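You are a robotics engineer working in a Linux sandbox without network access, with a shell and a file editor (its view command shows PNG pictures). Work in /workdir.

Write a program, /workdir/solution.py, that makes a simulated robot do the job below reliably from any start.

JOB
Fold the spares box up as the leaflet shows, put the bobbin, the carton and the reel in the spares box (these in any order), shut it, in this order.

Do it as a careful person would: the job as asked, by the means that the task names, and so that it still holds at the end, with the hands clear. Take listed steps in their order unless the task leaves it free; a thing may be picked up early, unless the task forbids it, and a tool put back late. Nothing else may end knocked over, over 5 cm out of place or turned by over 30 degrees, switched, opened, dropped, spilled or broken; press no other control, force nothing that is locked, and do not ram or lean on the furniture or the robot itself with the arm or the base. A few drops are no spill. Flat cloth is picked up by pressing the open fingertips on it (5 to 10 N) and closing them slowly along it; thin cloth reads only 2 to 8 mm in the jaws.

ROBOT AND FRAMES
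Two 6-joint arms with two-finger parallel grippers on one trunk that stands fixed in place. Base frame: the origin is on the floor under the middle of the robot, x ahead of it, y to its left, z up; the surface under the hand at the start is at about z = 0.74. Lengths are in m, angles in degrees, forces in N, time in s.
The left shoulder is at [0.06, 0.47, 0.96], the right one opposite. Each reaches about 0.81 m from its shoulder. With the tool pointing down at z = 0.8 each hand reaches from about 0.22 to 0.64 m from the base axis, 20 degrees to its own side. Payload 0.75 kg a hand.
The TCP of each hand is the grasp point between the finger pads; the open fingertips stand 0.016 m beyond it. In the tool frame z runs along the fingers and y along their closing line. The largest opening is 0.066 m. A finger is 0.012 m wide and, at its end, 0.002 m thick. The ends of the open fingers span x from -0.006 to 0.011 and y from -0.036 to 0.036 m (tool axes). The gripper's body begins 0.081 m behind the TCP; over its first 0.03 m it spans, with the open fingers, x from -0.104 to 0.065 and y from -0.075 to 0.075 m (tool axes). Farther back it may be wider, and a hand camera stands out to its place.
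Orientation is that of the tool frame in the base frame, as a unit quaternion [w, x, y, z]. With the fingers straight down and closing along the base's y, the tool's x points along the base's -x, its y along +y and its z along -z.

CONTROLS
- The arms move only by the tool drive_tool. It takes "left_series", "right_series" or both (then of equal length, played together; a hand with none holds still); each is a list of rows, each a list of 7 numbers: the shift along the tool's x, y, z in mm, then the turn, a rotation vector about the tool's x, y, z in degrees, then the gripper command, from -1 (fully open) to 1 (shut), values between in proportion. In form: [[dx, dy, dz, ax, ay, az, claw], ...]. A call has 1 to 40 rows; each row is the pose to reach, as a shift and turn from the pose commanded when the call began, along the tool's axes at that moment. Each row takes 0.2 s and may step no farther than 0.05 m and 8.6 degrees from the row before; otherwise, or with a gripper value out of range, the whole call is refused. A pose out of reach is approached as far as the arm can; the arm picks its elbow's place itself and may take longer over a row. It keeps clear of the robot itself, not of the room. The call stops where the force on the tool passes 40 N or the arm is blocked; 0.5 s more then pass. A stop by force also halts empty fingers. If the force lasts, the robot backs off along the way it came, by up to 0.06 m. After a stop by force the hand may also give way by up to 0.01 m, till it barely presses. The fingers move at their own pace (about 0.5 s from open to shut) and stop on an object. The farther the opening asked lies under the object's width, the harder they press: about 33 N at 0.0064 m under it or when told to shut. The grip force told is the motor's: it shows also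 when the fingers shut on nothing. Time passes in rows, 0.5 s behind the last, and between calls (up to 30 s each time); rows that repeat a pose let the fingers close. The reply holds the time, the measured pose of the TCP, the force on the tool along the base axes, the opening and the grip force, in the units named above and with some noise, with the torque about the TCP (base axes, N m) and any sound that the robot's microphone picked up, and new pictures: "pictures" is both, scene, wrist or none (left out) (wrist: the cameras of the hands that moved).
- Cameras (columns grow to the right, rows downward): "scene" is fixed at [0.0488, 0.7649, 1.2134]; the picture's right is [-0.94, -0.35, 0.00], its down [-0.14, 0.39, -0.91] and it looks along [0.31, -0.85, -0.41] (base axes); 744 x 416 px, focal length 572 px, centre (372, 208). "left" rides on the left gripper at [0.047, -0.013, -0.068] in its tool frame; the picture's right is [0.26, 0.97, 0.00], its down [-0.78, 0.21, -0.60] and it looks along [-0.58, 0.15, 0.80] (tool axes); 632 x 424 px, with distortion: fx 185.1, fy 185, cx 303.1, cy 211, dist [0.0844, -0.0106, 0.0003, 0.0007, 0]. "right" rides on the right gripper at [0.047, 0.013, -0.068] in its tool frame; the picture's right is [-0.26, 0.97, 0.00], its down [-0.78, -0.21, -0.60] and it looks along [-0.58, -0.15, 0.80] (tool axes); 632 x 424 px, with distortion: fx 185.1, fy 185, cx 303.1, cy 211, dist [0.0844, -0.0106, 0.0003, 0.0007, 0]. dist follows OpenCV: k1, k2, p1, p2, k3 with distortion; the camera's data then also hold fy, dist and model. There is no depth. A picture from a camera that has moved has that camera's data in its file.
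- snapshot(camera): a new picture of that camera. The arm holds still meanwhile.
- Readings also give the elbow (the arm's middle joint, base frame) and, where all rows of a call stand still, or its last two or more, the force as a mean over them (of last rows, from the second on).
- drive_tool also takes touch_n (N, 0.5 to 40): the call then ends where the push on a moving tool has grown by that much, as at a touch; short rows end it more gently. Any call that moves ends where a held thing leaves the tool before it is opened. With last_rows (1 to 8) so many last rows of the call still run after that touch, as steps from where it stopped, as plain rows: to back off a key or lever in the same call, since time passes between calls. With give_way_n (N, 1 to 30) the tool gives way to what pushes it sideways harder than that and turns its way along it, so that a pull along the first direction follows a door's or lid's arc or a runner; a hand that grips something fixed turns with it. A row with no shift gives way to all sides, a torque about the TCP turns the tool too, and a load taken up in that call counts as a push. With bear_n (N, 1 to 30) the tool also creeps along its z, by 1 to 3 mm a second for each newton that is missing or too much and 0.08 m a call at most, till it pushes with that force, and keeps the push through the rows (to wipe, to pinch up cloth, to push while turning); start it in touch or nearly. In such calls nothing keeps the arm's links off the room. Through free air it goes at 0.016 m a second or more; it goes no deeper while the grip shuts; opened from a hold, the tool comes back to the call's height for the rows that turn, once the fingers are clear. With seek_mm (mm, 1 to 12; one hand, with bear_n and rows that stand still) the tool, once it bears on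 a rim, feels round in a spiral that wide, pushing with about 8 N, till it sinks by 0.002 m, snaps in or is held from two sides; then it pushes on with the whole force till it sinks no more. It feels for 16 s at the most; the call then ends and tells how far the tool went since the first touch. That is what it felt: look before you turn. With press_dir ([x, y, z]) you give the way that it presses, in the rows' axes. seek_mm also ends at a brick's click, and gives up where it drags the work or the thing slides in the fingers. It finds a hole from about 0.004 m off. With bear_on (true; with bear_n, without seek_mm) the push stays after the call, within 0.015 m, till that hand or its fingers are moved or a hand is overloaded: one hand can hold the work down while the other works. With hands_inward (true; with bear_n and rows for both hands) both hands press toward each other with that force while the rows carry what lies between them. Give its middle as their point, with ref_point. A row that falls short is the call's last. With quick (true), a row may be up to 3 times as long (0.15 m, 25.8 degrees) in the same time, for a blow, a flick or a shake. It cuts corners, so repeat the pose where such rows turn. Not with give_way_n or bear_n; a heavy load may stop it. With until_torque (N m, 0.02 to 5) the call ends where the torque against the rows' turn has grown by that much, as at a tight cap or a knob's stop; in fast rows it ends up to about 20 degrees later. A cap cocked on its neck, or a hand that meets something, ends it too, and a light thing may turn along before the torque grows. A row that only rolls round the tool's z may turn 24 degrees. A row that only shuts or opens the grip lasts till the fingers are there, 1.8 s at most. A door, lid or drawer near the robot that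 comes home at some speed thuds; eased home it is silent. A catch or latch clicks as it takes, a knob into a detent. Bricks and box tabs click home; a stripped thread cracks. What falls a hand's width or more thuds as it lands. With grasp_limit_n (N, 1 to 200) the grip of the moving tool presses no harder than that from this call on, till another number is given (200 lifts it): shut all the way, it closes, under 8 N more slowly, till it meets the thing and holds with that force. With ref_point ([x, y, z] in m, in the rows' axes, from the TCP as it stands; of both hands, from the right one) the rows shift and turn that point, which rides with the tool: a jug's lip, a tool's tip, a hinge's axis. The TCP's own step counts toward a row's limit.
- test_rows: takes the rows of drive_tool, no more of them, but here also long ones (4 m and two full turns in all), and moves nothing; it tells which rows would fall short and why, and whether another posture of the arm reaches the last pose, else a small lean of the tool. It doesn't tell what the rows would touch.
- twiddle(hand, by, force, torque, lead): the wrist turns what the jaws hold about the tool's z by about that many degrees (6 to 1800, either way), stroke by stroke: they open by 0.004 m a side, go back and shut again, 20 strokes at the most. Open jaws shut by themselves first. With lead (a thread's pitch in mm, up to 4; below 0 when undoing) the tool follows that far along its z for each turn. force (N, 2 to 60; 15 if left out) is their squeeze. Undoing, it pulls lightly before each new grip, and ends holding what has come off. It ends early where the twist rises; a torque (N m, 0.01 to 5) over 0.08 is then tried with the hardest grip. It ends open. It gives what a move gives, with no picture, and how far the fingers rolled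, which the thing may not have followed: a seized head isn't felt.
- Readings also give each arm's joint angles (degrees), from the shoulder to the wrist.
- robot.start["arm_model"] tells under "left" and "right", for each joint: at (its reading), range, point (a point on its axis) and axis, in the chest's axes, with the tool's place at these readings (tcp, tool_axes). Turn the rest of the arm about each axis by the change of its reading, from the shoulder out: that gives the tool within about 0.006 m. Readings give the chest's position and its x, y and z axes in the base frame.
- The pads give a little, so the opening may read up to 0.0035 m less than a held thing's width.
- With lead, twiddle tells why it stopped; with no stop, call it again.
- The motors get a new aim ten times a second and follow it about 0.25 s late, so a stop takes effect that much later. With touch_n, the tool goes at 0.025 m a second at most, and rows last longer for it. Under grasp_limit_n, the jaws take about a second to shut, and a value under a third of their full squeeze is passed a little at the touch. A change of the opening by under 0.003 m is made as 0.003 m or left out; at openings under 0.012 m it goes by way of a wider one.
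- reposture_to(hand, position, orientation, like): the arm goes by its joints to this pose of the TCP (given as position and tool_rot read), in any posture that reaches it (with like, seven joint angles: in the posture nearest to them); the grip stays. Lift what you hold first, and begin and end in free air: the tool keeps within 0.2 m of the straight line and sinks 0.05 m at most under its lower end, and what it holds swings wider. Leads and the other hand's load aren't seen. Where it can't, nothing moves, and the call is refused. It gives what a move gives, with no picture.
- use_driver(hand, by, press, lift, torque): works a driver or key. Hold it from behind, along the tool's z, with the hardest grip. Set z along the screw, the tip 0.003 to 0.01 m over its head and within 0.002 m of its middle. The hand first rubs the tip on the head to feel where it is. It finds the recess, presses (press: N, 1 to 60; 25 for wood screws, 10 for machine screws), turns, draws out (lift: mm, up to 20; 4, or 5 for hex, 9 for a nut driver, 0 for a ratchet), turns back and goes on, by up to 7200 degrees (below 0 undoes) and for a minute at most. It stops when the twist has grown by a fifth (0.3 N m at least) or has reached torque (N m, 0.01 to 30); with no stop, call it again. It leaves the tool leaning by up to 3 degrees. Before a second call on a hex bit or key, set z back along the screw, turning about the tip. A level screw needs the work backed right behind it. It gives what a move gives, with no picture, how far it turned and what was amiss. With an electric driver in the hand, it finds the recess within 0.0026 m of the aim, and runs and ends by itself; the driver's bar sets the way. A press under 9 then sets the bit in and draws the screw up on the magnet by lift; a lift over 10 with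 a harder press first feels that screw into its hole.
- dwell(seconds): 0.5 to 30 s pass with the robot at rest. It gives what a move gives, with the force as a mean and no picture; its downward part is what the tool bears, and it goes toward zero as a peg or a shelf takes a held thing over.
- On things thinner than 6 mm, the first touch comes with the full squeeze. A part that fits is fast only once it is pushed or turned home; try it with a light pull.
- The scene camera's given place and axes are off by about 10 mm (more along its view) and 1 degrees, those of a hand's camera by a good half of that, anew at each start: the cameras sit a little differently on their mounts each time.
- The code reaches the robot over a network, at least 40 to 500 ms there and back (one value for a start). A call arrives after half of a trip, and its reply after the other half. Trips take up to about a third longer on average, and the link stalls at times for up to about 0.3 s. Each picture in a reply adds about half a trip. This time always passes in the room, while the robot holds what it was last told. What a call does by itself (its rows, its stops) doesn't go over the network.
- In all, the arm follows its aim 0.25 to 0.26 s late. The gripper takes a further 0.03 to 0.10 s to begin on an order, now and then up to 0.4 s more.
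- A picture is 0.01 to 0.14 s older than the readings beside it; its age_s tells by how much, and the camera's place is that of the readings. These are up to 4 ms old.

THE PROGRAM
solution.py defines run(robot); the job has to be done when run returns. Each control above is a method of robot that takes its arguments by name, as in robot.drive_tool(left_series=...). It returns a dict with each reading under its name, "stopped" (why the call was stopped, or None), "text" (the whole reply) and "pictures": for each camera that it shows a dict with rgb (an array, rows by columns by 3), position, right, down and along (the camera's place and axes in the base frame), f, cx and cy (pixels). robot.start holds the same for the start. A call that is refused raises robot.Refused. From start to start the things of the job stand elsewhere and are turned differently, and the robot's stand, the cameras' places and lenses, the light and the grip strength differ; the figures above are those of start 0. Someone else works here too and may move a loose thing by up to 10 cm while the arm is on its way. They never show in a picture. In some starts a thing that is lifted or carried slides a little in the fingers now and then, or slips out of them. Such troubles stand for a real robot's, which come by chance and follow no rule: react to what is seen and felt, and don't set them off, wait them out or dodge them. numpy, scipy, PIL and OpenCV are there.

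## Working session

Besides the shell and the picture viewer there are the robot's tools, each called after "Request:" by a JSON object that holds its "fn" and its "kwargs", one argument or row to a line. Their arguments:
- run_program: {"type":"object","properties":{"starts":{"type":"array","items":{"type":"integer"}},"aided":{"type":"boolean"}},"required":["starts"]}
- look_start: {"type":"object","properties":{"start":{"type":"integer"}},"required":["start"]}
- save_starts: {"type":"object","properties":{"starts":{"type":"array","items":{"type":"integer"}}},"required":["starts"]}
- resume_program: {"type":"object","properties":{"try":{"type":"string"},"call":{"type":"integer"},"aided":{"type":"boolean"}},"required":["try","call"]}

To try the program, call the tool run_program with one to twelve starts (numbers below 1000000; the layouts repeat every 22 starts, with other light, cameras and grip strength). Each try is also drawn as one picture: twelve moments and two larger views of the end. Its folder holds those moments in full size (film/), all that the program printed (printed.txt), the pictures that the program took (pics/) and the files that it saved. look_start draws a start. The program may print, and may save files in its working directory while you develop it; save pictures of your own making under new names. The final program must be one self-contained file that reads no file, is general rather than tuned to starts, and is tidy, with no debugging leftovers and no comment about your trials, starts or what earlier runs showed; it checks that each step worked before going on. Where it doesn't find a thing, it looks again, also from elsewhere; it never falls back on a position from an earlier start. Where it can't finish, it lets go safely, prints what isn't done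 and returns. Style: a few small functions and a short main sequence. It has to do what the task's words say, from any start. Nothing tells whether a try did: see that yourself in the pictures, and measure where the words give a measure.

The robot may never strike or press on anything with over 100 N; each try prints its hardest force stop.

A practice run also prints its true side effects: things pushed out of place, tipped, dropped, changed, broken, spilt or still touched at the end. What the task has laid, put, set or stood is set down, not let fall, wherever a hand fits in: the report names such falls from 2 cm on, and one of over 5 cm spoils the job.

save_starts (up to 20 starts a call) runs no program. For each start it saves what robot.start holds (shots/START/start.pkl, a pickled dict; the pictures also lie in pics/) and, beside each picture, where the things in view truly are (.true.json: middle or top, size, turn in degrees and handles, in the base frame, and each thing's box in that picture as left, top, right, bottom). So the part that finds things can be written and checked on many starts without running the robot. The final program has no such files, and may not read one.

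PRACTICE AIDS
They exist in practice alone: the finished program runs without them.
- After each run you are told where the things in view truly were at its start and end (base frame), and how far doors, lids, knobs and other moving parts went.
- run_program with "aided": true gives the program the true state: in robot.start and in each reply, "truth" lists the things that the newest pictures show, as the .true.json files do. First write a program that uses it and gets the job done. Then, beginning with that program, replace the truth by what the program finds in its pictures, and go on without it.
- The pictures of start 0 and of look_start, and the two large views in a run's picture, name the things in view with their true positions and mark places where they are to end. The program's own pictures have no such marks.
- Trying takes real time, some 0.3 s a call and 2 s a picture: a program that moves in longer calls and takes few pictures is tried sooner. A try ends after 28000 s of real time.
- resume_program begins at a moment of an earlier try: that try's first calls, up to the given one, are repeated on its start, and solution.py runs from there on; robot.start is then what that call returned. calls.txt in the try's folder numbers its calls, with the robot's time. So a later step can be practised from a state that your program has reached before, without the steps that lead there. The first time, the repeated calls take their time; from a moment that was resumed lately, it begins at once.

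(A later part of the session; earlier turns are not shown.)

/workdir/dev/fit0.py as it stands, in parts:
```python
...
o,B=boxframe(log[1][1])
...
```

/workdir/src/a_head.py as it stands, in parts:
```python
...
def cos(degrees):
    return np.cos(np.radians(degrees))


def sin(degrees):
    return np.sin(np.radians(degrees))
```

```bash
cd /workdir && for f in e9 e10 e16 e18; do echo "#### $f"; cat dev/$f.py; done; cat dev/mock.py
```

```text
#### e9
RESUME=''
def run(robot):
    g=Rig(robot)
    y=g.o[1]
    slide(g,np.array([330,y,BENCH]),0); g.locate()
    for s in (RIGHT,LEFT): side(g,s)
    for s in (LEFT,RIGHT): ears(g,s)
    tilt(g,np.array([360,y,BENCH]),0); g.locate()
    s=RIGHT
    raise_front(g,s)
    roll_front(g,s)
#### e10
RESUME='020_start20'
def run(robot):
    g=Rig(robot)
    W=lambda *a,**k:wall_pose(g,*a,**k)
    if MOCK: fly(g,{s:W(s,0) for s in NAME})
    g.o,g.B=np.array([365,g.o[1],BENCH]),np.eye(3)
    g.move({s:[W(s,0)] for s in NAME},pace=10,hold=1,tag='carry')
    top=-52
    g.move({s:[W(s,0,a) for a in np.linspace(0,top,10)[1:]] for s in NAME},hold=1,tag='tilt')
    g.move({s:[W(s,0,a) for a in np.linspace(top,0,10)[1:]]+[W(s,0,z=22)] for s in NAME},tag='level')
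    s=RIGHT
    g.move({s:[W(s,36,0,24,80),W(s,36,0,70,82)]},tag='off')
    g.move({-s:[W(-s,30),W(-s,30,u=35,A=0,z=25),W(-s,0,u=35,A=0,z=25),W(-s,0,u=35,A=0,z=25,F=(0,0,-5))]},hold=1,tag='regrip')
    raise_front(g,s); g.snap('right'); g.snap('left')
    roll_front(g,s); g.snap('right'); g.snap('left')
#### e16
RESUME='024_start20'
def reear(g,s):
    W=lambda a,z=25:g.at((63.2+40*cos(a)+11*sin(a),s*(76.3-40*sin(a)+11*cos(a)),z),lean(s,12),0)
    hold(g,-s,-14,35,L=24,A=0,other=W(55,80)); g.locate()
    g.move({s:[W(55)]+[W(a) for a in range(70,166,15)]},pace=12,tag='ear',hold=10)
    g.move({s:[W(a) for a in range(150,85,-20)]+[W(85,80)]},tag='off')
def tilt_back(g,o):
    W=lambda s,gap,a=0,**k:wall_pose(g,s,gap,a,u=38,A=30,**k)
    fly(g,{s:W(s,36,z=75) for s in NAME}); g.locate()
    g.move({s:[W(s,36),W(s,0)] for s in NAME},hold=1,tag='grip')
    g.o,g.B=np.array([268,g.o[1],BENCH]),np.eye(3)
    g.move({s:[W(s,0)] for s in NAME},pace=10,tag='carry')
    g.move({s:[W(s,0,a) for a in np.linspace(0,66,11)[1:]] for s in NAME},hold=1,tag='tilt',pictures='scene')
    g.wait(10)
    g.move({s:[W(s,0,a) for a in np.linspace(66,0,11)[1:]] for s in NAME},tag='level')
    g.o,g.B=o,np.eye(3)
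    g.move({s:[W(s,0)] for s in NAME},pace=10,tag='carry')
    g.move({s:[W(s,30),W(s,30,z=75)] for s in NAME},tag='off',pictures='scene')
def sweep(g,s,a,b,off=0,F=(0,0,0)):
    t=a+b; L=np.interp(t,(90,150),(45,32)); d=np.interp(t,(90,150),(6,32))
    p=np.array([66.6+45.4*cos(a)+d*cos(t),0,1.5+45.4*sin(a)+d*sin(t)]); n=np.array([sin(t),0,-cos(t)])
    reach=np.interp(t,(30,90,125,150,180),(18,14,7,5,2.5))
    return g.at(p+n*(reach+off)+Y*s*np.interp(t,(90,150),(58,35)),lean(s,L,0),0,force=F)
def flap(g,s,top=125):
    W=panel(g,s,(235,s*22,0),X,lean(s,35,-7,s*Y))
    hold(g,-s,155,-18,L=36,A=18,other=W(45,70)); g.locate()
    flick(g,s,W,36.7,'lid flap'); q=26
    arc=lambda a,F:W(q*cos(a)+2*sin(a),1.5+q*sin(a)-2*cos(a),-F*sin(a),F*cos(a),46)
    g.move({s:[arc(a,3) for a in (80,95,110,top)]},tag='over',hold=3)
    g.move({s:[arc(a,0) for a in (105,85,65)]+[W(30,30),W(30,70)]},tag='release')
def front(g,s,u,v,z,F=0): return g.at((u,s*v,z),lean(s,10,28),0,force=(0,0,-F))
def pin_and_sweep(g,s):
    fly(g,{s:park(g,s)})
    fly(g,{-s:front(g,-s,-63,45,80)}); g.locate()
    g.move({-s:[front(g,-s,-63,45,54),front(g,-s,-63,45,50,14)]},hold=1,tag='pin')
    p,R,gap,F=sweep(g,s,30,0,8)
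    fly(g,{s:(p+s*Y*40+Z*45,R,gap,F)})
    g.move({s:[(p+s*Y*30+Z*5,R,gap,F),(p,R,gap,F)]},tag='under')
    for a in (45,60,75,90): g.move({s:[sweep(g,s,a,0)]},pace=10,tag='bw')
def run(robot):
    g=Rig(robot); s=RIGHT
    W=lambda *a,**k:wall_pose(g,*a,u=35,A=0,**k)
    if MOCK: fly(g,{-s:W(-s,0),s:park(g,s)})
    R=lean(s,20)
    fly(g,{s:g.at((-62,s*20,75),R,0)})
    g.move({s:[g.at((-62,s*20,52),R,0),g.at((-62,s*20,48),R,0,force=(0,0,-14))]},hold=2,tag='seat')
    fly(g,{s:park(g,s)})
    g.o,g.B=np.array([262,-10,BENCH]),np.eye(3)
    g.move({-s:[W(-s,0,z=25)]},pace=12,hold=1,tag='carry')
    g.move({-s:[W(-s,30),W(-s,30,z=70)]},tag='off'); g.locate()
    flap(g,s)
    for k in (RIGHT,LEFT): wing(g,k)
    fly(g,{h:park(g,h) for h in NAME})
    for k in NAME: reear(g,k); fly(g,{h:park(g,h) for h in NAME})
    tilt_back(g,np.array([358,-10,BENCH])); g.locate()
    pin_and_sweep(g,s)
    for b in (15,30,42,50): g.move({s:[sweep(g,s,90,b,F=(-3,0,0))]},pace=8,tag='lid',pictures='scene')
    g.move({-s:[front(g,-s,-63,45,50),front(g,-s,-66,45,58),front(g,-s,-95,10,66)]},tag='unpin',pictures='both'); g.locate()
    g.move({s:[sweep(g,s,90,64,F=(-3,0,0))]},pace=6,tag='lid',pictures='both')
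    for p in ((-75,10,63),(-65,10,58),(-56,10,54)): g.move({-s:[front(g,-s,*p)]},pace=6,tag='tuck',pictures='both')
    g.move({s:[sweep(g,s,90,72,F=(-3,0,-3))]},pace=4,tag='lid',pictures='both')
    g.move({s:[sweep(g,s,90,79,F=(-3,0,-6))],-s:[front(g,-s,-62,10,54)]},pace=4,tag='lid',pictures='both')
    g.move({-s:[front(g,-s,-75,10,58),front(g,-s,-75,10,85),front(g,-s,-40,10,85)]},tag='over',pictures='both')
    g.move({s:[sweep(g,s,90,90,F=(-3,0,-6))],-s:[front(g,-s,-40,10,52),front(g,-s,-40,10,50,10)]},pace=6,tag='press',hold=4,pictures='both')
    g.wait(5)
    g.move({s:[sweep(g,s,90,90),sweep(g,s,90,90,40)]},pace=10,tag='off',pictures='both')
    g.move({-s:[front(g,-s,-40,10,50),front(g,-s,-40,10,100)]},pace=10,tag='off',pictures='both')
    g.wait(10); g.snap('scene')
#### e18
RESUME='035_start20'
UP=[(141,58,23,45,0),(131,58,43,45,-3),(115,58,61,44,-10),(95,55,73,42,-18),(74,50,78,40,-25),(66,47,79,38,-22),(57,45,77,36,-15),(47,45,71,33,-5)]
def sweep(g,s,u,v,z,L=32,A=0,F=(0,0,0)): return g.at((u,s*v,z),lean(s,L,A),0,force=F)
def front(g,s,u,z,A,F=0): return g.at((u,s*20,z),lean(s,8,A),0,force=(F/6,0,-F))
def fgrip(g,s,gap,up=0,F=0):
    R=lean(s,30,0,s*Y); return g.at(np.array([-63.2,s*42,28])-R[:,2]*up,R,gap,force=(0,0,-F))
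def run(robot):
    g=Rig(robot); s=RIGHT
    fly(g,{h:park(g,h) for h in NAME}); g.locate()
    fly(g,{-s:fgrip(g,-s,36,50),s:sweep(g,s,160,125,65,45)})
    g.move({-s:[fgrip(g,-s,36),fgrip(g,-s,0),fgrip(g,-s,0,0,4)],s:[sweep(g,s,165,100,14,45)]},hold=1,tag='grip')
    g.move({s:[sweep(g,s,165,58,12,45)]},pace=12,tag='under')
    for p in UP: g.move({s:[sweep(g,s,*p)]},pace=10,tag='bw')
    g.wait(10)
    g.move({s:[sweep(g,s,57,45,77,36,-15),sweep(g,s,80,47,76,38,-25),sweep(g,s,125,50,72,40,-25)]},pace=12,tag='back',pictures='both')
    g.move({-s:[fgrip(g,-s,0),fgrip(g,-s,26),fgrip(g,-s,26,50)]},tag='off',pictures='both'); g.locate()
    fly(g,{-s:front(g,-s,-62,85,35)}); g.locate()
    g.move({-s:[front(g,-s,-62,58,35),front(g,-s,-62,52,35,16)],s:[sweep(g,s,120,35,82,36,-25)]},hold=1,tag='pin')
    for p in ((97,35,82,36,-25),(72,35,84,36,-25),(50,35,84,34,-15),(39,35,77,32,-5)): g.move({s:[sweep(g,s,*p)]},pace=8,tag='lid',pictures='scene')
    g.move({s:[sweep(g,s,37,35,74.5)],-s:[front(g,-s,-61,51,22,16)]},pace=8,tag='tuck',pictures='both')
    g.move({s:[sweep(g,s,36,35,73)],-s:[front(g,-s,-61,50,10,16)]},pace=8,tag='tuck',pictures='both')
    g.move({s:[sweep(g,s,32,35,67,F=(-2,0,-3))],-s:[front(g,-s,-61,50,13,16)]},pace=4,tag='lid',pictures='both')
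    g.move({s:[sweep(g,s,30,35,62,F=(-2,0,-5))],-s:[front(g,-s,-61,51,22,16)]},pace=4,tag='lid',pictures='both')
    g.move({s:[sweep(g,s,28,35,57,F=(-2,0,-7))],-s:[front(g,-s,-62,52,32,16)]},pace=4,tag='lid',pictures='both')
    g.move({-s:[front(g,-s,-64,53,32),front(g,-s,-75,62,32),front(g,-s,-75,85,25),front(g,-s,-40,85,20)]},tag='over',pictures='both')
    g.move({s:[sweep(g,s,26,35,50,F=(-2,0,-6))],-s:[front(g,-s,-40,55,20),front(g,-s,-40,51,20,10)]},pace=6,tag='press',hold=4,pictures='both')
    g.wait(5)
    g.move({s:[sweep(g,s,26,35,50),sweep(g,s,26,35,90)]},pace=10,tag='off',pictures='both')
    g.move({-s:[front(g,-s,-40,51,20),front(g,-s,-40,110,20)]},pace=10,tag='off',pictures='both')
    g.wait(10); g.move({-s:[front(g,-s,-40,112,20)]},pictures='both')
"""offline robot: follows rows exactly; reports clearances"""
import sys, pickle, numpy as np
from scipy.spatial import cKDTree
from scipy.spatial.transform import Rotation
def slab(x0,x1,y0,y1,z0,z1,d=7):
    g=np.stack(np.meshgrid(*[np.linspace(a,b,max(2,int(abs(b-a)/d)+1)) for a,b in((x0,x1),(y0,y1),(z0,z1))]),-1).reshape(-1,3)
    return g[(np.isclose(g,g.min(0))|np.isclose(g,g.max(0))).any(1)]
def gripper(side,gap):
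    P=[]
    for d in range(0,86,5):
        w0,w1=-6-.4*min(d,63),6+.31*min(d,63)
        if d>70: w0,w1=-22,22
        for s in(1,-1): P.append(slab(w0,w1,s*gap/2,s*(gap/2+2+.36*min(d,75)),16-d,16-d))
    n=sum(map(len,P))
    P+=[slab(-25,25,-62,62,-69,-100),slab(-30,38,-62,62,-98,-101),slab(40,66,-13*side-10,-13*side+10,-71,-99),slab(-27,27,-27,27,-100,-215),slab(-110,-60,-21,21,-97,-150),slab(-70,-25,-12,12,-125,-140)]
    return np.vstack(P),n
class Refused(Exception): pass
class Mock:
    Refused=Refused
    def __init__(s,ns,start,pose,leaf=610,quiet=False):
        s.ns=ns; s.start=pickle.load(open(f'/workdir/shots/{start}/start.pkl','rb')); s.r=dict(s.start); s.t=0; s.leaf=leaf; s.pose=pose
        s.arms={h:ns['Arm'](h,s.start) for h in (1,-1)}; s.q={h:a.joints.copy() for h,a in s.arms.items()}; s.cmd={h:a.told for h,a in s.arms.items()}; s.gap={1:66,-1:66}; s.rep=''; s.off={1:np.zeros(6),-1:np.zeros(6)}
    def cloud(s,h,q):
        a=s.arms[h]; p,R,_=a.forward(q); P,n=gripper(h,s.gap[h]); P=P@R.T+p
        Rm,t=np.eye(3),np.zeros(3); pts=[]
        for point,step in zip(a.points,s.ns['turn'](a.axes*(q-a.zero)[:,None])): pts.append(Rm@point+t); Rm,t=Rm@step,Rm@(point-step@point)+t
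        fore=np.linspace(pts[2],pts[4],30); ring=slab(-20,20,-20,20,-20,20,20)
        return np.vstack([P,(fore[:,None]+ring).reshape(-1,3)]),n
    def drive_tool(s,left_series=None,right_series=None,**kw):
        turn=s.ns['turn']; ser={h:v for h,v in((1,left_series),(-1,right_series)) if v}; n=len(next(iter(ser.values()))); assert n<=40,n
        c0=dict(s.cmd); m=dict(hh=999,trunk=999,bench=999,leaf=999,dq=0,reach=0,q5=99,roll=0); bad=''
        for i in range(n):
            for h,v in ser.items():
                r=np.array(v[i]); pr=np.array(v[i-1]) if i else np.zeros(7); p0,R0=c0[h]
                da=s.ns['turn_of'](turn(pr[3:6]).T@turn(r[3:6]))
                if np.linalg.norm(r[:3]-pr[:3])>50 or np.linalg.norm(da)>8.6: bad+=f' STEP{i}'
                assert -1<=r[6]<=1,r
                s.cmd[h]=p0+R0@r[:3],R0@turn(r[3:6]); a=s.arms[h]; q,ok=a.inverse(*s.cmd[h],s.q[h]); s.gap[h]=(1-r[6])*33
                if not ok: bad+=f' IK{h}:{i}'
                m['dq']=max(m['dq'],np.abs(q-s.q[h]).max()); s.q[h]=q; m['q5']=min(m['q5'],abs(q[4])); m['roll']=max(m['roll'],abs(q[5]))
                p,R=s.cmd[h]; m['reach']=max(m['reach'],np.linalg.norm(p-200*R[:,2]-a.points[1]))
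            C={h:s.cloud(h,s.q[h]+s.off[h]) for h in(1,-1)}
            m['hh']=min(m['hh'],cKDTree(C[1][0]).query(C[-1][0],distance_upper_bound=80)[0].min())
            for h in ser:
                P,k=C[h]; m['trunk']=min(m['trunk'],np.maximum(P[:,0]-168,P[:,2]-840).min()); m['bench']=min(m['bench'],P[k:,2].min()-740)
                L=P[np.abs(P[:,1]-s.pose[1])<220]
                if len(L): m['leaf']=min(m['leaf'],((s.leaf-L[:,0])*.9+(L[:,2]-740)*.42).min())
        s.t+=n*.2+.7; lim=dict(hh=20,trunk=12,bench=24,leaf=20,q5=12)
        s.rep=bad+''.join(f' {k}={v:.0f}' for k,v in m.items() if (k in lim and v<lim[k]) or (k=='dq' and v>16) or (k=='reach' and v>578) or (k=='roll' and v>160))
        return s.reply()
    def reply(s):
        r=dict(s.r); r['stopped']=None; r['text']=''; r['time_s']=round(s.t,1); r['pictures']={}
        for h,a in s.arms.items():
            p,R,_=a.forward(s.q[h]); x,y,z,w=Rotation.from_matrix(R).as_quat(); n=a.name
            r[n+'_position']=p/1000; r[n+'_tool_rot']=[w,x,y,z]; r[n+'_joint angles']=np.insert(s.q[h],2,0); r[n+'_gripper_width']=s.gap[h]/1000
        return r
    def dwell(s,seconds): s.t+=seconds; s.rep=''; return s.reply()
    def snapshot(s,camera): s.rep=''; return s.reply()
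if __name__=='__main__':
    for pose in eval(sys.argv[1]):
        ns={'__name__':'sol'}; exec(open('/workdir/solution.py').read(),ns); ns['MOCK']=True; ns['Arm'].STIFFNESS=1e15; ns['Arm'].LAG=0; ns['Arm'].SAG=0; ns['DQ']={1:np.zeros(6),-1:np.zeros(6)}
        m=Mock(ns,20,pose); print('==',pose); ns['run'](m); print('time',round(m.t))
```

View /workdir/runs/037_start20/film.png

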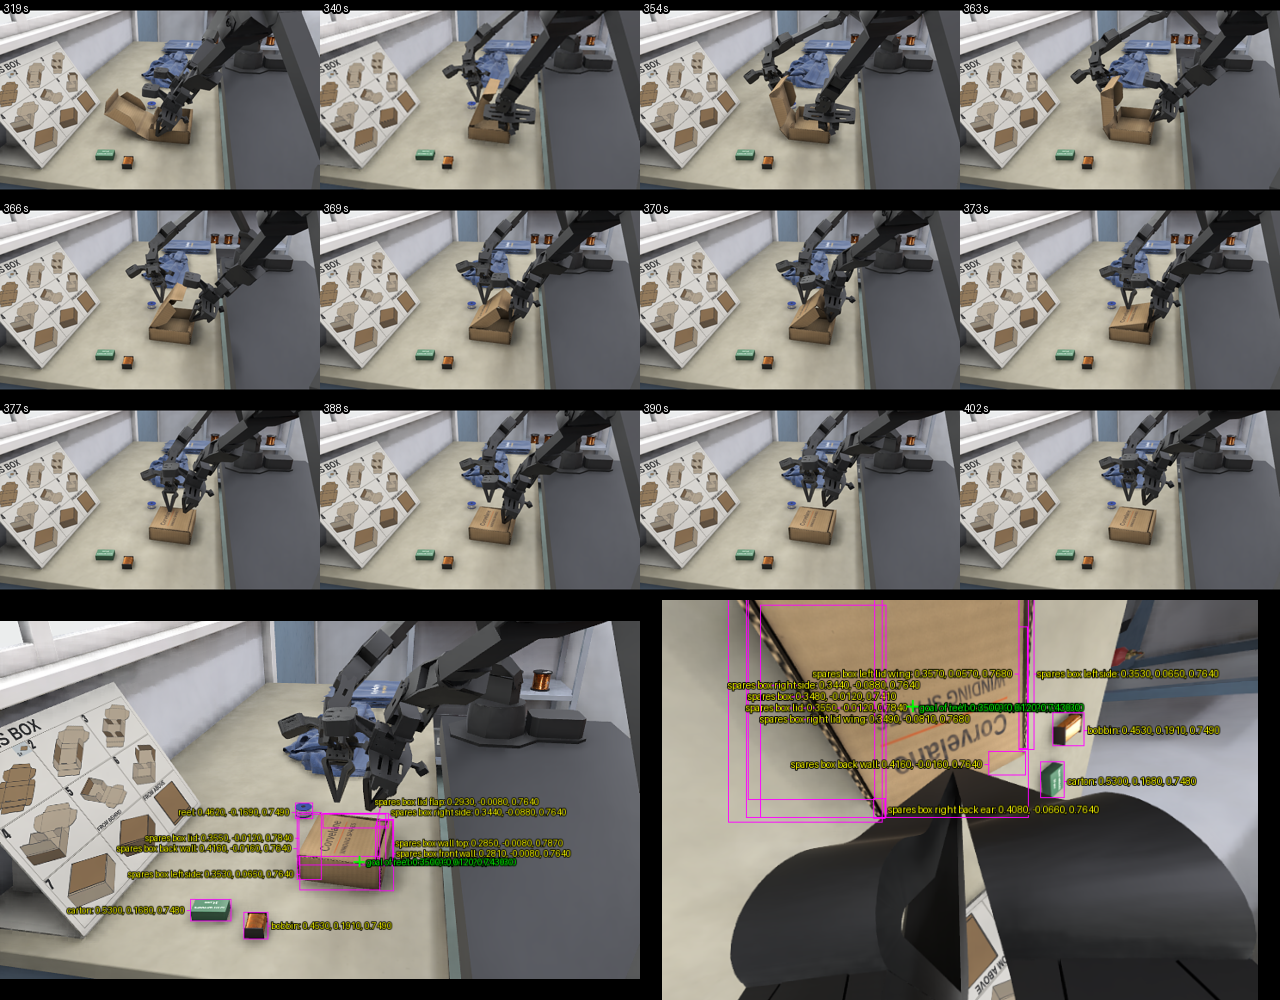

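```bash
cd /workdir && for f in rect fit1 fit2 fit3 e2; do echo "#### $f"; cat dev/$f.py; done; ls dev runs; cat mk sheet.py
```

```text
#### rect
import numpy as np, cv2, pickle, json
def project(cam,P):
    d=P-cam['position']; z=d@cam['along']; x=d@cam['right']/z; y=d@cam['down']/z
    if 'dist' in cam:
        k1,k2,p1,p2,k3=cam['dist']; r2=x*x+y*y; s=1+k1*r2+k2*r2*r2
        x,y=x*s+2*p1*x*y+p2*(r2+2*x*x),y*s+p1*(r2+2*y*y)+2*p2*x*y
        z=np.where(r2>6,-1,z)
    u=np.stack([cam['cx']+cam['f']*x,cam['cy']+cam.get('fy',cam['f'])*y],-1); u[z<=0]=-99
    return u
def top(cam,z,x0=0.0,x1=0.8,y0=-0.45,y1=0.45,res=0.002):
    xs=np.arange(x1,x0,-res); ys=np.arange(y1,y0,-res)
    P=np.stack(np.broadcast_arrays(xs[:,None],ys[None,:],z),-1)
    u=project(cam,P).astype(np.float32)
    return cv2.remap(cam['rgb'],u[...,0],u[...,1],cv2.INTER_LINEAR)
#### fit1
from fit0 import *
HALF=np.array([(-162.5,0),(-162.5,25),(-165.5,26),(-165.5,59),(-162.5,60),(-162.5,70),(-118,73.5),(-112,73.5),(-112,77.5),(-66,77.5),(-64,80),(-122,80),(-122.5,110),(-104,119),(-63,119.5),(-63,121.5),(63,121.5),(63,119.5),(97,119),(115,111),(115,80),(64,80),(66,77.5),(112,77.5),(112,72),(117.5,72),(118,79),(125,88),(138,98),(158,109.5),(213,109.5),(227,73),(234,72),(235,70),(271,56),(271,0)])
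SLOT=np.array([(-63,24),(-58.5,24),(-58.5,60.3),(-63,60.3),(-63,24)])
CRE=[((66.6,0),(66.6,70)),((-66.4,0),(-66.4,20)),((112,0),(112,65)),((235,0),(235,60)),((-55,76.3),(55,76.3)),((125,72),(220,72)),((63.3,84),(63.3,116)),((-63.1,84),(-63.1,116)),((-115,0),(-115,68))]
segs=[(HALF[i],HALF[i+1],0) for i in range(len(HALF)-1)]+[(SLOT[i],SLOT[i+1],0) for i in range(4)]+[(np.array(a),np.array(b),1) for a,b in CRE[:-1]]
P=[];N=[];ID=[];KIND=[];FR=[]
for i,(a,b,k) in enumerate(segs):
    l=np.linalg.norm(b-a)
    if l<4: continue
    t=(b-a)/l; n=np.array([-t[1],t[0]]); m=max(1,int((l-2)/4))
    for f in (np.arange(m)+.5)/m:
        f=(1+f*(l-2))/l
        for sg in (1,-1):
            P.append([*((a+(b-a)*f)*[1,sg]/1000),ZT]);N.append([n[0],n[1]*sg,0]);ID.append(i);KIND.append(k);FR.append(f)
P,N,ID,KIND,FR=map(np.array,(P,N,ID,KIND,FR))
def feats(cam):
    im=cam['rgb'].astype(np.float32); g=im.mean(2)
    return gaussian_filter(im[...,0]-im[...,2],0.7),gaussian_filter(g,1.0),cv2.erode(cv2.dilate(g,np.ones((9,9))),np.ones((13,13)))
def measure(cam,F,rng,P=P):
    u=project(cam,P); T=np.cross(N,Z); t=project(cam,P+T*.001)-u; t/=np.linalg.norm(t,axis=1)[:,None]+1e-9
    n=t[:,::-1]*[1,-1]; dn=((project(cam,P+N*.001)-u)*n).sum(1); n*=np.sign(dn)[:,None]; sc=np.abs(dn)
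    d=np.arange(-rng,rng+.01,.5); g=u[:,None]+d[None,:,None]*n[:,None]
    def samp(I): return np.mean([map_coordinates(I,(g+e*t[:,None]).transpose(2,0,1)[::-1],order=1,mode='nearest') for e in (-1.5,0,1.5)],0)
    c=samp(F[0]); e=-np.gradient(c,axis=1)*2
    l=samp(F[1]); w=np.clip(sc*3/.5,3,14).round().astype(int); idx=np.arange(len(d))
    rid=(np.take_along_axis(l,np.clip(idx-w[:,None],0,len(d)-1),1)+np.take_along_axis(l,np.clip(idx+w[:,None],0,len(d)-1),1))/2-l
    rid=gaussian_filter(rid,(0,1.5))
    s=np.where(KIND[:,None]==1,rid,e); k=np.clip((s*np.exp(-(d/rng)**2*.7)).argmax(1),1,len(d)-2); i=np.arange(len(P))
    a,b,cc=s[i,k-1],s[i,k],s[i,k+1]; off=d[k]+np.clip(.25*(a-cc)/(a-2*b+cc-1e-9),-.5,.5)
    ob=u+off[:,None]*n
    ok=(u>4).all(1)&(u<[627,419]).all(1)&(b>np.where(KIND==1,3,5))&(map_coordinates(F[2],ob.T[::-1],order=1,mode='nearest')>85)&(k>1)&(k<len(d)-2)
    return ob,n,ok
def fit(cam,rngs=(25,18,12,8,5,4,4)):
    F=feats(cam)
    for rng in rngs:
        ob,n,ok=measure(cam,F,rng)
        s=least_squares(lambda x:((project(moved(cam,x),P[ok])-ob[ok])*n[ok]).sum(1),np.zeros(6),loss='cauchy',f_scale=max(.5,rng/6)); cam=moved(cam,s.x)
    return cam,ob,n,ok,s.fun
def draw(cam,ob=None,ok=None):
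    im=cam['rgb'].copy()
    for p in project(cam,P): cv2.circle(im,tuple(np.round(p*8).astype(int)),6,(255,0,0),-1,cv2.LINE_AA,3)
    return im
def camR(c): return np.c_[c['right'],c['down'],c['along']]
if __name__=='__main__':
    out=[];ims=[];prev={}
    for t,r in L:
        c0=local(r['pictures'][t]); best=None
        for init in [np.zeros(6)]+([prev[t]] if t in prev else [])+[np.r_[np.random.randn(3)*.006,np.random.randn(3)*.03] for _ in range(5)]:
            res=fit(moved(c0,init)); sc=(np.abs(res[4])<1).sum()
            if best is None or sc>best[0]: best=(sc,res)
        cam,ob,n,ok,f=best[1]
        x=np.r_[cam['position']-c0['position'],np.radians(rv(camR(cam)@camR(c0).T))]; prev[t]=x
        tcp=B.T@(np.array(r[t+'_position'])-o); tcp2=cam['position']+camR(cam)@camR(c0).T@(tcp-c0['position'])
        print(t,ok.sum(),best[0],np.median(np.abs(f)).round(2),'dcam',(x[:3]*1000).round(1),'rot',np.degrees(x[3:]).round(2),'dtcp',((tcp2-tcp)*1000).round(1))
        out.append((t,r,c0,cam,ob,n,ok)); ims.append(cv2.resize(draw(cam),None,fx=.5,fy=.5,interpolation=cv2.INTER_AREA))
    pickle.dump(out,open('dev/fits.pkl','wb'))
    Image.fromarray(np.vstack([np.hstack(ims[k*6:k*6+6]) for k in range(6)])).save('v/s.png')
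#### fit2
from fit1 import *
exec(open('dev/kin.py').read())
fits=pickle.load(open('dev/fits.pkl','rb'))
s0=pickle.load(open('shots/20/start.pkl','rb'))
K={h:Kin(s0['arm_model'][h]) for h in ('left','right')}
# outline refinement
V0=np.vstack([HALF,SLOT[:4]]); nH=len(HALF)
SI=[(i,i+1) for i in range(nH-1)]+[(nH+i,nH+(i+1)%4) for i in range(4)]
SG=np.sign(P[:,1]+1e-12); 
def pts(V):
    Q=P.copy(); m=KIND==0; ia=np.array([SI[i][0] for i in ID[m]]); ib=np.array([SI[i][1] for i in ID[m]])
    q=(V[ia]+(V[ib]-V[ia])*FR[m,None])/1000; q[:,1]*=SG[m]; Q[m,:2]=q; return Q
def res(x):
    V=V0+x[:V0.size].reshape(-1,2); Q=pts(V); out=[(x[:V0.size])*0.1]; y=x[V0.size:]
    for i,(t,r,c0,cam,ob,n,ok) in enumerate(fits):
        c=moved(cam,y[8+6*i:14+6*i]*.001); j=4*(t=='left'); c['f']=c['f']+y[j]; c['fy']=c['fy']+y[j]; c['cx']=c['cx']+y[j+1]; c['cy']=c['cy']+y[j+2]; c['dist']=c['dist']+[y[j+3]*.01,0,0,0,0]
        out.append(((project(c,Q[ok])-ob[ok])*n[ok]).sum(1))
    return np.concatenate(out)
s=least_squares(res,np.zeros(V0.size+8+6*len(fits)),loss='cauchy',f_scale=.4,max_nfev=12)
V=V0+s.x[:V0.size].reshape(-1,2); print(V.round(1).tolist()); y=s.x[V0.size:]; print(y[:8],np.median(np.abs(s.fun)))
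cams=[moved(f[3],y[8+6*i:14+6*i]*.001) for i,f in enumerate(fits)]
pickle.dump(cams,open('dev/cams.pkl','wb'))
#### fit3
from fit1 import *
exec(open('dev/kin.py').read())
fits=pickle.load(open('dev/fits.pkl','rb')); cams=pickle.load(open('dev/cams.pkl','rb'))
s0=pickle.load(open('shots/20/start.pkl','rb'))
K={h:Kin(s0['arm_model'][h]) for h in ('left','right')}
def model(h,r,x,mode):
    q=joints(r,h); p0,R0,Pj,Aj=K[h].fk(q,True); pr,Rr=np.array(r[h+'_position']),quat(r[h+'_tool_rot'])
    dq=x[:6].copy()
    if mode>0:
        com=[(Pj[1]+Pj[2])/2,(Pj[2]+Pj[4])/2,Pj[4]+(p0-Pj[4])*.4]; m=[1.4,1.2,1.0]
        tau=np.array([sum(Aj[j]@np.cross(c-Pj[j],-9.8*mm*Z) for k,(c,mm) in enumerate(zip(com,m)) if j<=[1,3,5][k]) for j in range(6)])
        dq+=tau*x[12:18]
    p1,R1=K[h].fk(q+dq); D=R1@R0.T; p,R=pr+p1-p0,D@Rr
    c=r['pictures'][h]; cp=Rr.T@(c['position']-pr); cR=Rr.T@camR(c)
    return p+R@(cp+x[6:9]/1000),R@Rot.from_rotvec(np.radians(x[9:12])).as_matrix()@cR,p,R
for mode in (0,1):
  def res(y):
    out=[y[:12]*.02,y[18:30]*.02,y[12:18]*.1,y[30:36]*.1,y[36:]*[1,1,1,2]]; Bx=rot(Z,y[39])@B
    for f,c in zip(fits,cams):
        h=f[0]; p,R,_,_=model(h,f[1],y[:18] if h=='right' else y[18:36],mode)
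        out.append(np.r_[(p-(o+Bx@c['position']))*1000-y[36:39],rv(R@(Bx@camR(c)).T)*3])
    return np.concatenate(out)
  s=least_squares(res,np.zeros(40)); print(mode,s.x[:18].round(2),s.x[18:36].round(2),s.x[36:].round(2),sep='\n'); e=s.fun[40:].reshape(-1,6); print(e.std(0)/[1,1,1,3,3,3]); 
  if mode==0: print((e/[1,1,1,3,3,3]).round(2))
#### e2
def run(robot):
    A=Arms(robot)
    K={h:Kin(robot.start['arm_model'][h]) for h in ('left','right')}
    o,B=boxframe(robot.start)
    for h,sg in (('right',-1),('left',1)):
        oh='left' if h=='right' else 'right'
        A.go(**{oh:[([0.33,-sg*0.33,1.0],DOWN)]})
        az=-sg*90
        poses=[([0,.10,.14],az,0,-90),([0,.06,.14],az,30,-90),([0,.06,.14],az,30,-45),([0,.05,.15],az,36,0),([0.08,.05,.15],az,36,0),([-0.06,.05,.12],az,36,0),
               ([-0.06,.05,.06],az,36,0),([0.0,.10,.06],az,30,0),([0.0,.07,.06],az,30,0),([0.0,.04,.06],az,30,0),([0.0,.07,.06],az,30,0),([0.0,.07,.09],az,30,0),([0.0,.07,.06],az,30,0),
               ([0.0,.07,.06],az,10,0),([0.0,.07,.06],az,30,-60),([0.0,.07,.06],az,30,-120),([0.0,.14,.08],az,0,-180),([0.0,.10,.08],az,20,-180)]
        for (u,v,z),a,t,ro in poses:
            p=o+B@[u,sg*v,z]; R=tool(a,t,-sg*ro)
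            q,ok=K[h].track(joints(A.r,h),p,R)
            print(q.round(0),ok)
            if ok: A.go(**{h:[(p,R)]},pictures='wrist',hold=1,tag=h,astep=8,step=0.04)
        A.go(**{h:[(o+[0,sg*0.2,0.2],tool(az,0,sg*90))]})
    A.save()
dev:
arm2.py
base.py
cam4.pkl
cams.pkl
e1.py
e10.py
e11.py
e12.py
e13.py
e14.py
e15.py
e16.py
e17.py
e18.py
e2.py
e3.py
e4.py
e5.py
e6.py
e7.py
e8.py
e9.py
fing.py
fit0.py
fit1.py
fit2.py
fit3.py
fits.pkl
geo.py
h.py
kin.py
mock.py
ops.py
q5.py
rect.py
tops.py

runs:
003_start12
004_start2
005_start20
006_start20
007_start20
008_start20
009_start20
010_start20
011_start20
012_start20
013_start20
014_start20
015_start20
016_start20
017_start20
018_start20
019_start20
020_start20
021_start20
022_start20
023_start20
024_start20
025_start20
026_start20
027_start20
028_start20
029_start20
030_start20
031_start20
032_start20
033_start20
034_start20
035_start20
036_start20
037_start20
#!/bin/bash
cd /workdir; cat "$@" > solution.py; python3 -c "import ast;ast.parse(open('solution.py').read())"
import sys,glob
from PIL import Image, ImageDraw
def sheet(files,out,cols=3,scale=1.0):
    ims=[Image.open(f).convert('RGB') for f in files]
    w=int(max(i.width for i in ims)*scale); h=int(max(i.height for i in ims)*scale)
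    W=Image.new('RGB',(w*cols,h*((len(ims)+cols-1)//cols)))
    for j,(i,f) in enumerate(zip(ims,files)):
        i=i.resize((int(i.width*scale),int(i.height*scale)),Image.LANCZOS); ImageDraw.Draw(i).text((3,3),f.split('/')[-1],fill=(255,0,0))
        W.paste(i,((j%cols)*w,(j//cols)*h))
    W.save(out)
if __name__=='__main__':
    sheet(sys.argv[3:],'/workdir/v/s.png',int(sys.argv[1]),float(sys.argv[2]))
```

```bash
cd /workdir && ls shots/0 shots/0/pics && python3 -c "
import json
t=json.load(open('shots/0/pics/'+[f for f in __import__('os').listdir('shots/0/pics') if 'scene.true' in f][0]))
print(json.dumps(t)[:5000])
"; cat runs/037_start20/printed.txt | tail -45
```

```text
shots/0:
pics
start.pkl

shots/0/pics:
000_left.json
000_left.png
000_left.true.json
000_right.json
000_right.png
000_right.true.json
000_scene.json
000_scene.png
000_scene.true.json
{"time_s": 0.0, "things": [{"name": "spares box", "centre": [0.295, 0.066, 0.741], "size": [0.153, 0.133, 0.003], "yaw": -120.0, "tilt": 0, "foot_top_z": [0.74, 0.743], "box": [304, 240, 433, 313]}, {"name": "bobbin", "centre": [0.475, 0.286, 0.749], "size": [0.036, 0.028, 0.018], "yaw": 149.0, "tilt": 0, "foot_top_z": [0.74, 0.758], "box": [165, 312, 198, 345]}, {"name": "spares box inside", "top": [0.297, 0.065, 0.743], "size": [0.126, 0.096], "yaw": -120.0}, {"name": "carton", "centre": [0.437, 0.208, 0.748], "size": [0.052, 0.03, 0.017], "yaw": -83.0, "tilt": 0, "foot_top_z": [0.74, 0.757], "box": [220, 285, 257, 319]}, {"name": "reel", "centre": [0.265, -0.218, 0.749], "size": [0.036, 0.036, 0.018], "yaw": 119.0, "tilt": 0, "foot_top_z": [0.74, 0.758], "box": [426, 190, 446, 206]}, {"name": "spares box right lid wing", "centre": [0.404, -0.099, 0.741], "handles": [[0.407, -0.114, 0.741]], "moves": "turns", "axis":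 [-0.87, 0.5, 0.0], "pivot": [0.41, -0.083, 0.741], "now": 0.0, "shut_open": [90.0, 0.0], "box": [321, 206, 363, 230]}, {"name": "spares box right back ear", "centre": [0.323, -0.064, 0.741], "handles": [[0.342, -0.07, 0.741]], "moves": "turns", "axis": [-0.5, -0.87, 0.0], "pivot": [0.301, -0.052, 0.741], "now": 0.0, "shut_open": [90.0, 0.0], "box": [363, 224, 400, 241]}, {"name": "spares box lid", "centre": [0.446, -0.02, 0.741], "moves": "turns", "axis": [-0.5, -0.87, 0.0], "pivot": [0.392, 0.01, 0.741], "now": -0.0, "shut_open": [90.0, 0.0], "box": [251, 207, 360, 259]}, {"name": "spares box lid flap", "centre": [0.515, -0.06, 0.741], "handles": [[0.524, -0.065, 0.741]], "moves": "turns", "axis": [-0.5, -0.87, 0.0], "pivot": [0.499, -0.051, 0.741], "now": 0.0, "shut_open": [90.0, 0.0], "box": [249, 203, 316, 230]}, {"name": "spares box back wall", "centre": [0.373, 0.022, 0.741], "moves": "turns", "axis": [-0.5, -0.87, 0.0], "pivot": [0.353, 0.033, 0.741], "now": -0.0, "shut_open": [90.0, 0.0], "box": [288, 231, 380, 272]}, {"name": "spares box left side", "centre": [0.345, 0.152, 0.741], "moves": "turns", "axis": [0.87, -0.5, 0.0], "pivot": [0.333, 0.132, 0.741], "now": -0.0, "shut_open": [90.0, 0.0], "box": [280, 272, 359, 325]}, {"name": "spares box left front ear", "centre": [0.265, 0.197, 0.741], "handles": [[0.241, 0.201, 0.741]], "moves": "turns", "axis": [0.5, 0.87, 0.0], "pivot": [0.29, 0.184, 0.741], "now": -0.0, "shut_open": [90.0, 0.0], "box": [334, 312, 385, 344]}, {"name": "spares box right side", "centre": [0.246, -0.02, 0.741], "moves": "turns", "axis": [-0.87, 0.5, 0.0], "pivot": [0.257, 0.0, 0.741], "now": -0.0, "shut_open": [90.0, 0.0], "box": [382, 233, 441, 270]}, {"name": "spares box left lid wing", "centre": [0.492, 0.055, 0.741], "handles": [[0.507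, 0.061, 0.741]], "moves": "turns", "axis": [0.87, -0.5, 0.0], "pivot": [0.482, 0.042, 0.741], "now": 0.0, "shut_open": [90.0, 0.0], "box": [238, 232, 288, 260]}, {"name": "spares box left back ear", "centre": [0.421, 0.108, 0.741], "handles": [[0.433, 0.09, 0.741]], "moves": "turns", "axis": [-0.5, -0.87, 0.0], "pivot": [0.4, 0.121, 0.741], "now": 0.0, "shut_open": [90.0, 0.0], "box": [269, 259, 303, 283]}, {"name": "spares box front wall", "centre": [0.218, 0.11, 0.741], "moves": "turns", "axis": [0.5, 0.87, 0.0], "pivot": [0.238, 0.099, 0.741], "now": -0.0, "shut_open": [90.0, 0.0], "box": [360, 277, 430, 330]}]}
133 fly l e=[-1 -1  1] F=[ 5 -4 -3] w=0 r e=[-2  2  0] F=[ 6  3 -3] w=0 RS=90 LS=90 LBE=94 RBE=84 LLW=101 RLW=100 WT=84 BW=30 FW=89 LF=68 
134 fly l e=[-2 -1 -1] F=[ 1 -1  1] w=36 r e=[-2  3 -3] F=[-6 -1  3] w=0  
135 grip l e=[-1 -1  1] F=[-4  5  9] w=8 r e=[-4  5 -5] F=[-6 -3  3] w=0  
136 under r e=[-1  1 -4] F=[-6 -7  3] w=0  
137 bw r e=[-3 -1 -6] F=[ 9  2 -4] w=0 box [1 0] 1 tilt0 RBE=86 BW=43 
138 bw r e=[ -5  -1 -11] F=[ 8  2 -6] w=0 box [2 0] 1 tilt1 BW=53 
139 bw r e=[-2 -1 -9] F=[ 1 -2 -6] w=0 box [3 0] 2 tilt2 RBE=88 lid=3 BW=64 
140 bw r e=[-2  0 -7] F=[ 0  0 -3] w=0 box [2 0] 1 tilt2 lid=6 BW=77 
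141 bw r e=[ 0  1 -2] F=[-6 -4  1] w=0 box [ 1 -2] 0 tilt2 RBE=90 BW=89 
142 bw r e=[ 3 -2 -4] F=[10  3 -1] w=0 box [ 0 -3] -1 tilt2 lid=9 BW=91 
143 bw r e=[ 4 -2  0] F=[11  3 -1] w=0 box [-1 -4] -2 tilt2 lid=20 RBE=92 
144 bw r e=[2 0 1] F=[7 4 0] w=0 box [-2 -4] -1 tilt1 lid=44 
145 dwell l e=[-2 -4  1] F=[-3  3  8] w=8 r e=[0 0 2] F=[4 2 0] w=0 box [-2 -5] -1 tilt0  
146 back r e=[-1  3 -2] F=[-9 -5  1] w=0 box [-2 -5] -1 tilt0 lid=25 RBE=87 BW=52 
147 off l e=[-1  0  0] F=[ 3 -5 -4] w=26 box [-2 -3] -2 tilt0 LFE=90 IW=96 
148 fly l e=[-1 -1  0] F=[-1  6  1] w=0  
149 pin l e=[ 0 -1  2] F=[-5  5 24] w=0 r e=[-1  2 -5] F=[ 2  1 -3] w=0 box [-5  2] -1 tilt0 FW=91 
150 lid r e=[-3  1 -7] F=[11  5 -4] w=0 box [-5  2] -1 tilt0 BW=63 
151 lid r e=[-2  1 -6] F=[10  5 -2] w=0 box [-5  1] -1 tilt0 lid=28 RBE=89 BW=80 
152 lid r e=[-1  1 -3] F=[ 8  5 -2] w=0 box [-5  1] -1 tilt0 lid=32 BW=90 
153 lid r e=[-1  2  0] F=[ 8  5 -1] w=0 box [-5  1] -1 tilt0 lid=47 
154 tuck r e=[2 1 2] F=[8 4 2] w=0 l e=[-1 -1  2] F=[-2  1  6] w=0 box [-5  1] -1 tilt0 FW=89 LF=78 
155 tuck r e=[5 2 5] F=[9 4 3] w=0 l e=[ 1 -1  1] F=[-5  8 18] w=0 box [-5  1] -1 tilt0 lid=43 LF=100 
156 lid r e=[1 3 5] F=[ 5 -1  6] w=0 l e=[ 0 -1  2] F=[ 1 -6 13] w=0 box [-5  1] -1 tilt0 LF=105 lid=55 
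157 lid r e=[-5  1 -3] F=[3 2 5] w=0 l e=[-1 -1  2] F=[ 0 -6 11] w=0 box [-5  1] -1 tilt0 LF=107 lid=75 
158 lid r e=[-7  0 -9] F=[3 2 4] w=0 l e=[-2  0  2] F=[-2 -1 13] w=0 box [-5  1] -2 tilt0 LF=92 FW=91 lid=89 
159 over l e=[-1 -2 -1] F=[-3  8  1] w=0 box [-6  1] -2 tilt0 FW=89 
160 press r e=[-6  0 -6] F=[3 1 9] w=0 l e=[-1  3 -5] F=[-1 -1 12] w=0 box [-6  1] -2 tilt0 lid=93 
161 dwell l e=[-1  3 -5] F=[-2 -1 13] w=0 r e=[-5  0 -5] F=[ 3 -1 10] w=0 box [-6  1] -2 tilt0  
162 off r e=[-4  3 -2] F=[ 0  0 -3] w=0 box [-6  1] -2 tilt0 LF=85 RFE=90 
163 off l e=[ 0  1 -2] F=[-1  2 -4] w=0 box [-6  2] -2 tilt0 lid=95 BW=87 
164 dwell l e=[1 0 3] F=[ 2 -1 -3] w=0 r e=[-2  4  2] F=[ 1  1 -2] w=0 box [-6  2] -2 tilt0  
165  l e=[1 0 1] F=[ 0  1 -3] w=0 box [-6  2] -2 tilt0  
```

```bash
cd /workdir && cat dev/tops.py dev/fit0.py; python3 - <<'E'
import json,glob,pickle,numpy as np
for k in range(22):
    T={}
    for f in glob.glob(f'shots/{k}/pics/*.true.json'):
        for t in json.load(open(f))['things']: T[t['name']]=t
    b=T['spares box']; o=np.array(b['centre'][:2])*1000; a=np.radians(b['yaw']+90); B=np.array([[np.cos(a),-np.sin(a)],[np.sin(a),np.cos(a)]])
    s=pickle.load(open(f'shots/{k}/start.pkl','rb'))
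    print(k,o.round(),round(b['yaw']+90),' '.join(f"{n} {(np.array(T[n]['centre'][:2])*1000).round().astype(int)} uv{(B.T@(np.array(T[n]['centre'][:2])*1000-o)).round().astype(int)} {T[n]['yaw']:.0f}" if n in T else n+' ?' for n in ('bobbin','carton','reel')), 'z',b['foot_top_z'][0], s['chest position'])
E
```

```text
import sys; sys.path.insert(0,'dev')
from rect import *
ims=[]
for s in range(22):
    r=pickle.load(open(f'shots/{s}/start.pkl','rb'))
    a=top(r['pictures']['left'],0.74,0.05,0.9,-0.05,0.5,0.004); b=top(r['pictures']['right'],0.74,0.05,0.9,-0.5,0.05,0.004)
    im=np.hstack([a[:,:125],b[:,13:]]).copy()
    for x in (0.18,0.6,0.7): y=int((0.9-x)/0.004); im[y,::4]=(255,0,0)
    cv2.putText(im,str(s),(5,15),0,0.5,(255,255,0),1); ims.append(im)
ims+=[ims[0]*0]*2
cv2.imwrite('v/s.png',np.vstack([np.hstack(ims[i:i+6]) for i in range(0,24,6)])[...,::-1])
import sys; sys.path.insert(0,'dev')
from rect import *
from base import *
from PIL import Image
from scipy.optimize import least_squares
from scipy.ndimage import map_coordinates, gaussian_filter
log=pickle.load(open('runs/005_start20/log.pkl','rb'))
o,B=boxframe(log[1][1])
L=[(t,r) for t,r,c in log if t]
def local(cam):
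    c=dict(cam); c['position']=B.T@(cam['position']-o)
    for k in ('right','down','along'): c[k]=B.T@cam[k]
    return c
def moved(cam,x):
    c=dict(cam); R=Rot.from_rotvec(x[3:]).as_matrix(); c['position']=cam['position']+x[:3]
    for k in ('right','down','along'): c[k]=R@cam[k]
    return c
ZT=0.0028
def rectify(cam,res=0.0005,u0=-0.19,u1=0.30,v1=0.15,v0=-0.15):
    us=np.arange(u1,u0,-res); vs=np.arange(v1,v0,-res)
    P=np.stack(np.broadcast_arrays(us[:,None],vs[None,:],ZT),-1)
    u=project(cam,P).astype(np.float32)
    return cv2.remap(cam['rgb'],u[...,0],u[...,1],cv2.INTER_CUBIC)
if __name__=='__main__':
    cam=local(L[4][1]['pictures']['right'])
    px=np.array([(131,457),(457,465),(124,742),(157,121),(150,366),(450,373),(125,847),(400,853)],float)
    uv=np.array([(66.6,76.3),(66.6,-76.3),(-66.4,76.3),(235,72),(112,72),(112,-72),(-112,73),(-112,-57)])/1000
    obs=project(cam,np.c_[0.30-px[:,1]*.0005,0.15-px[:,0]*.0005,np.full(len(px),.0025)])[:7]
    s=least_squares(lambda x:(project(moved(cam,x),np.c_[uv,np.full(len(uv),ZT)])[:7]-obs).ravel(),np.zeros(6)); print(s.x,s.fun)
    cam=moved(cam,s.x)
    # crease refinement
    lines=[((66.6,-70),(66.6,70)),((-66.4,-70),(-66.4,70)),((112,-65),(112,65)),((235,20),(235,60)),((-55,76.3),(55,76.3)),((-55,-76.3),(55,-76.3)),((125,72),(220,72)),((125,-72),(180,-72))]
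    g=gaussian_filter(cam['rgb'].astype(float).mean(2),1.0)
    for it in range(4):
        P=[];N=[];O=[]
        for a,b in lines:
            a=np.array(a)/1000;b=np.array(b)/1000;t=(b-a)/np.linalg.norm(b-a);n=np.array([-t[1],t[0],0])
            for f in np.linspace(0,1,25):
                p=np.r_[a+(b-a)*f,ZT]; d=np.arange(-0.006,0.0061,0.0002)
                pr=np.mean([map_coordinates(g,project(cam,p+d[:,None]*n+np.r_[t,0]*e).T[::-1],order=1) for e in (-.002,0,.002)],0)
                if pr.min()<120: continue
                k=pr.argmin()
                if 3<k<len(d)-4: P.append(p);N.append(np.r_[t,0]);O.append(project(cam,p+d[k]*n))
        P,N,O=map(np.array,(P,N,O)); T=project(cam,P+N*.001)-project(cam,P); T/=np.linalg.norm(T,axis=1)[:,None]; Nn=T[:,::-1]*[1,-1]
        s=least_squares(lambda x:((project(moved(cam,x),P)-O)*Nn).sum(1),np.zeros(6),loss='soft_l1',f_scale=0.3); print(s.x,np.std(s.fun),len(P)); cam=moved(cam,s.x)
    pickle.dump(cam,open('dev/cam4.pkl','wb'))
    im=rectify(cam,0.00025,-0.18,0.28,0.135,-0.0)
    im=np.ascontiguousarray(np.rot90(im,-1))
    for u in range(-180,281,10):
        x=int((u+180)*4); cv2.line(im,(x,0),(x,540),(255,0,0) if u%50==0 else (90,140,255),1); 
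        if u%50==0: cv2.putText(im,str(u),(x+2,12),0,0.45,(0,0,0))
    for v in range(0,135,10):
        y=int((135-v)*4); cv2.line(im,(0,y),(1840,y),(255,0,0) if v%50==0 else (90,140,255),1); cv2.putText(im,str(v),(2,y-2),0,0.45,(0,0,0))
    Image.fromarray(im).save('v/s.png')
0 [295.  66.] -30 bobbin [475 286] uv[ 46 281] 149 carton [437 208] uv[ 52 194] -83 reel [ 265 -218] uv[ 116 -261] 119 z 0.74 [-0.0001, -0.0001, 0.96]
1 [328. -18.] -19 bobbin [329 170] uv[-60 178] 24 carton [521 118] uv[138 191] -159 reel [ 379 -206] uv[ 109 -161] -42 z 0.74 [0.0001, 0.0001, 0.9602]
2 [360.  13.] 1 bobbin [309 202] uv[-48 190] 137 carton [403 210] uv[ 46 196] 58 reel [ 351 -172] uv[ -12 -185] -29 z 0.74 [0.0003, 0.0001, 0.9599]
3 [345.  43.] -18 bobbin [458 176] uv[ 66 161] -7 carton [584 186] uv[183 210] 76 reel [ 403 -158] uv[ 117 -173] -66 z 0.74 [-0.0, -0.0001, 0.96]
4 [265. -68.] -4 bobbin [509  70] uv[234 155] -84 carton [423 130] uv[144 209] 151 reel [ 365 -248] uv[ 112 -173] -153 z 0.74 [-0.0, -0.0, 0.9599]
5 [301.  76.] -20 bobbin [317 292] uv[-59 208] -86 carton [511 257] uv[135 242] -52 reel [ 408 -142] uv[ 175 -168] -59 z 0.74 [0.0001, 0.0001, 0.96]
6 [280.  -4.] 11 bobbin [313 243] uv[ 80 236] 45 carton [493 234] uv[254 193] -25 reel [ 505 -159] uv[ 191 -195] -49 z 0.74 [0.0, -0.0, 0.96]
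7 [332.  46.] -31 bobbin [398 233] uv[-40 194] -34 carton [569 236] uv[105 285] 54 reel [ 337 -208] uv[ 135 -215] -116 z 0.74 [0.0001, 0.0001, 0.96]
8 [314. -32.] 12 bobbin [306 180] uv[ 36 209] 163 carton [441 169] uv[166 170] 125 reel [ 357 -287] uv[ -11 -258] -64 z 0.74 [-0.0, -0.0, 0.96]
9 [320. -61.] -15 bobbin [414  96] uv[ 50 176] -72 carton [553  52] uv[196 169] -173 reel [ 284 -242] uv[  12 -184] 171 z 0.74 [0.0001, -0.0, 0.9599]
10 [263.  95.] 24 bobbin [534 268] uv[318  48] 47 carton [317 305] uv[135 170] -167 reel [ 368 -123] uv[   7 -242] -18 z 0.74 [0.0001, 0.0002, 0.9598]
11 [362. -86.] -16 bobbin [611 120] uv[183 267] -8 carton [432 134] uv[  7 231] -72 reel [ 436 -312] uv[ 133 -197] 69 z 0.74 [0.0001, -0.0001, 0.96]
12 [367. 123.] 6 bobbin [352 305] uv[  4 183] 37 carton [421 305] uv[ 73 175] -142 reel [ 425 -117] uv[  33 -245] -97 z 0.74 [0.0001, -0.0001, 0.96]
13 [355. -84.] -6 bobbin [438 123] uv[ 61 215] 13 carton [515 136] uv[136 236] -115 reel [ 342 -312] uv[  11 -228] -130 z 0.74 [-0.0001, -0.0001, 0.9599]
14 [351. -92.] 17 bobbin [591  86] uv[282 100] -2 carton [426 119] uv[133 180] -148 reel [ 279 -300] uv[-130 -178] -116 z 0.74 [0.0001, -0.0, 0.96]
15 [371. -88.] 25 bobbin [420  95] uv[122 145] -133 carton [591 139] uv[295 113] -159 reel [ 294 -310] uv[-164 -169] 77 z 0.74 [-0.0001, -0.0, 0.9601]
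16 [339. -63.] 4 bobbin [278  89] uv[-50 156] 62 carton [462 125] uv[136 179] 110 reel [ 524 -244] uv[ 172 -193] 94 z 0.74 [0.0, 0.0, 0.96]
17 [317. -60.] -5 bobbin [404 136] uv[ 70 203] 82 carton [544  81] uv[214 160] 99 reel [ 480 -227] uv[ 177 -152] 0 z 0.74 [0.0, -0.0, 0.96]
18 [280.   2.] 7 bobbin [409 196] uv[152 177] 119 carton [331 231] uv[ 79 221] 24 reel [ 361 -143] uv[  63 -154] -103 z 0.74 [0.0001, -0.0001, 0.96]
19 [382.  25.] 21 bobbin [583 206] uv[253  97] 79 carton [414 219] uv[ 99 170] 49 reel [ 372 -188] uv[ -86 -195] -81 z 0.74 [-0.0, -0.0001, 0.9599]
20 [359.  26.] -11 bobbin [453 191] uv[ 61 180] -82 carton [530 168] uv[141 172] 8 reel [ 463 -172] uv[ 140 -175] -161 z 0.74 [-0.0001, -0.0002, 0.9598]
21 [381.  55.] -12 bobbin [604 227] uv[182 215] 31 carton [480 208] uv[ 65 170] 164 reel [ 336 -149] uv[  -2 -209] 156 z 0.74 [0.0001, 0.0, 0.9602]
```

```bash
cd /workdir && python3 sheet.py 3 0.68 $(for k in 0 1 2 3; do for c in scene left right; do echo shots/$k/pics/000_$c.png; done; done)
```

```text
(no output)
```

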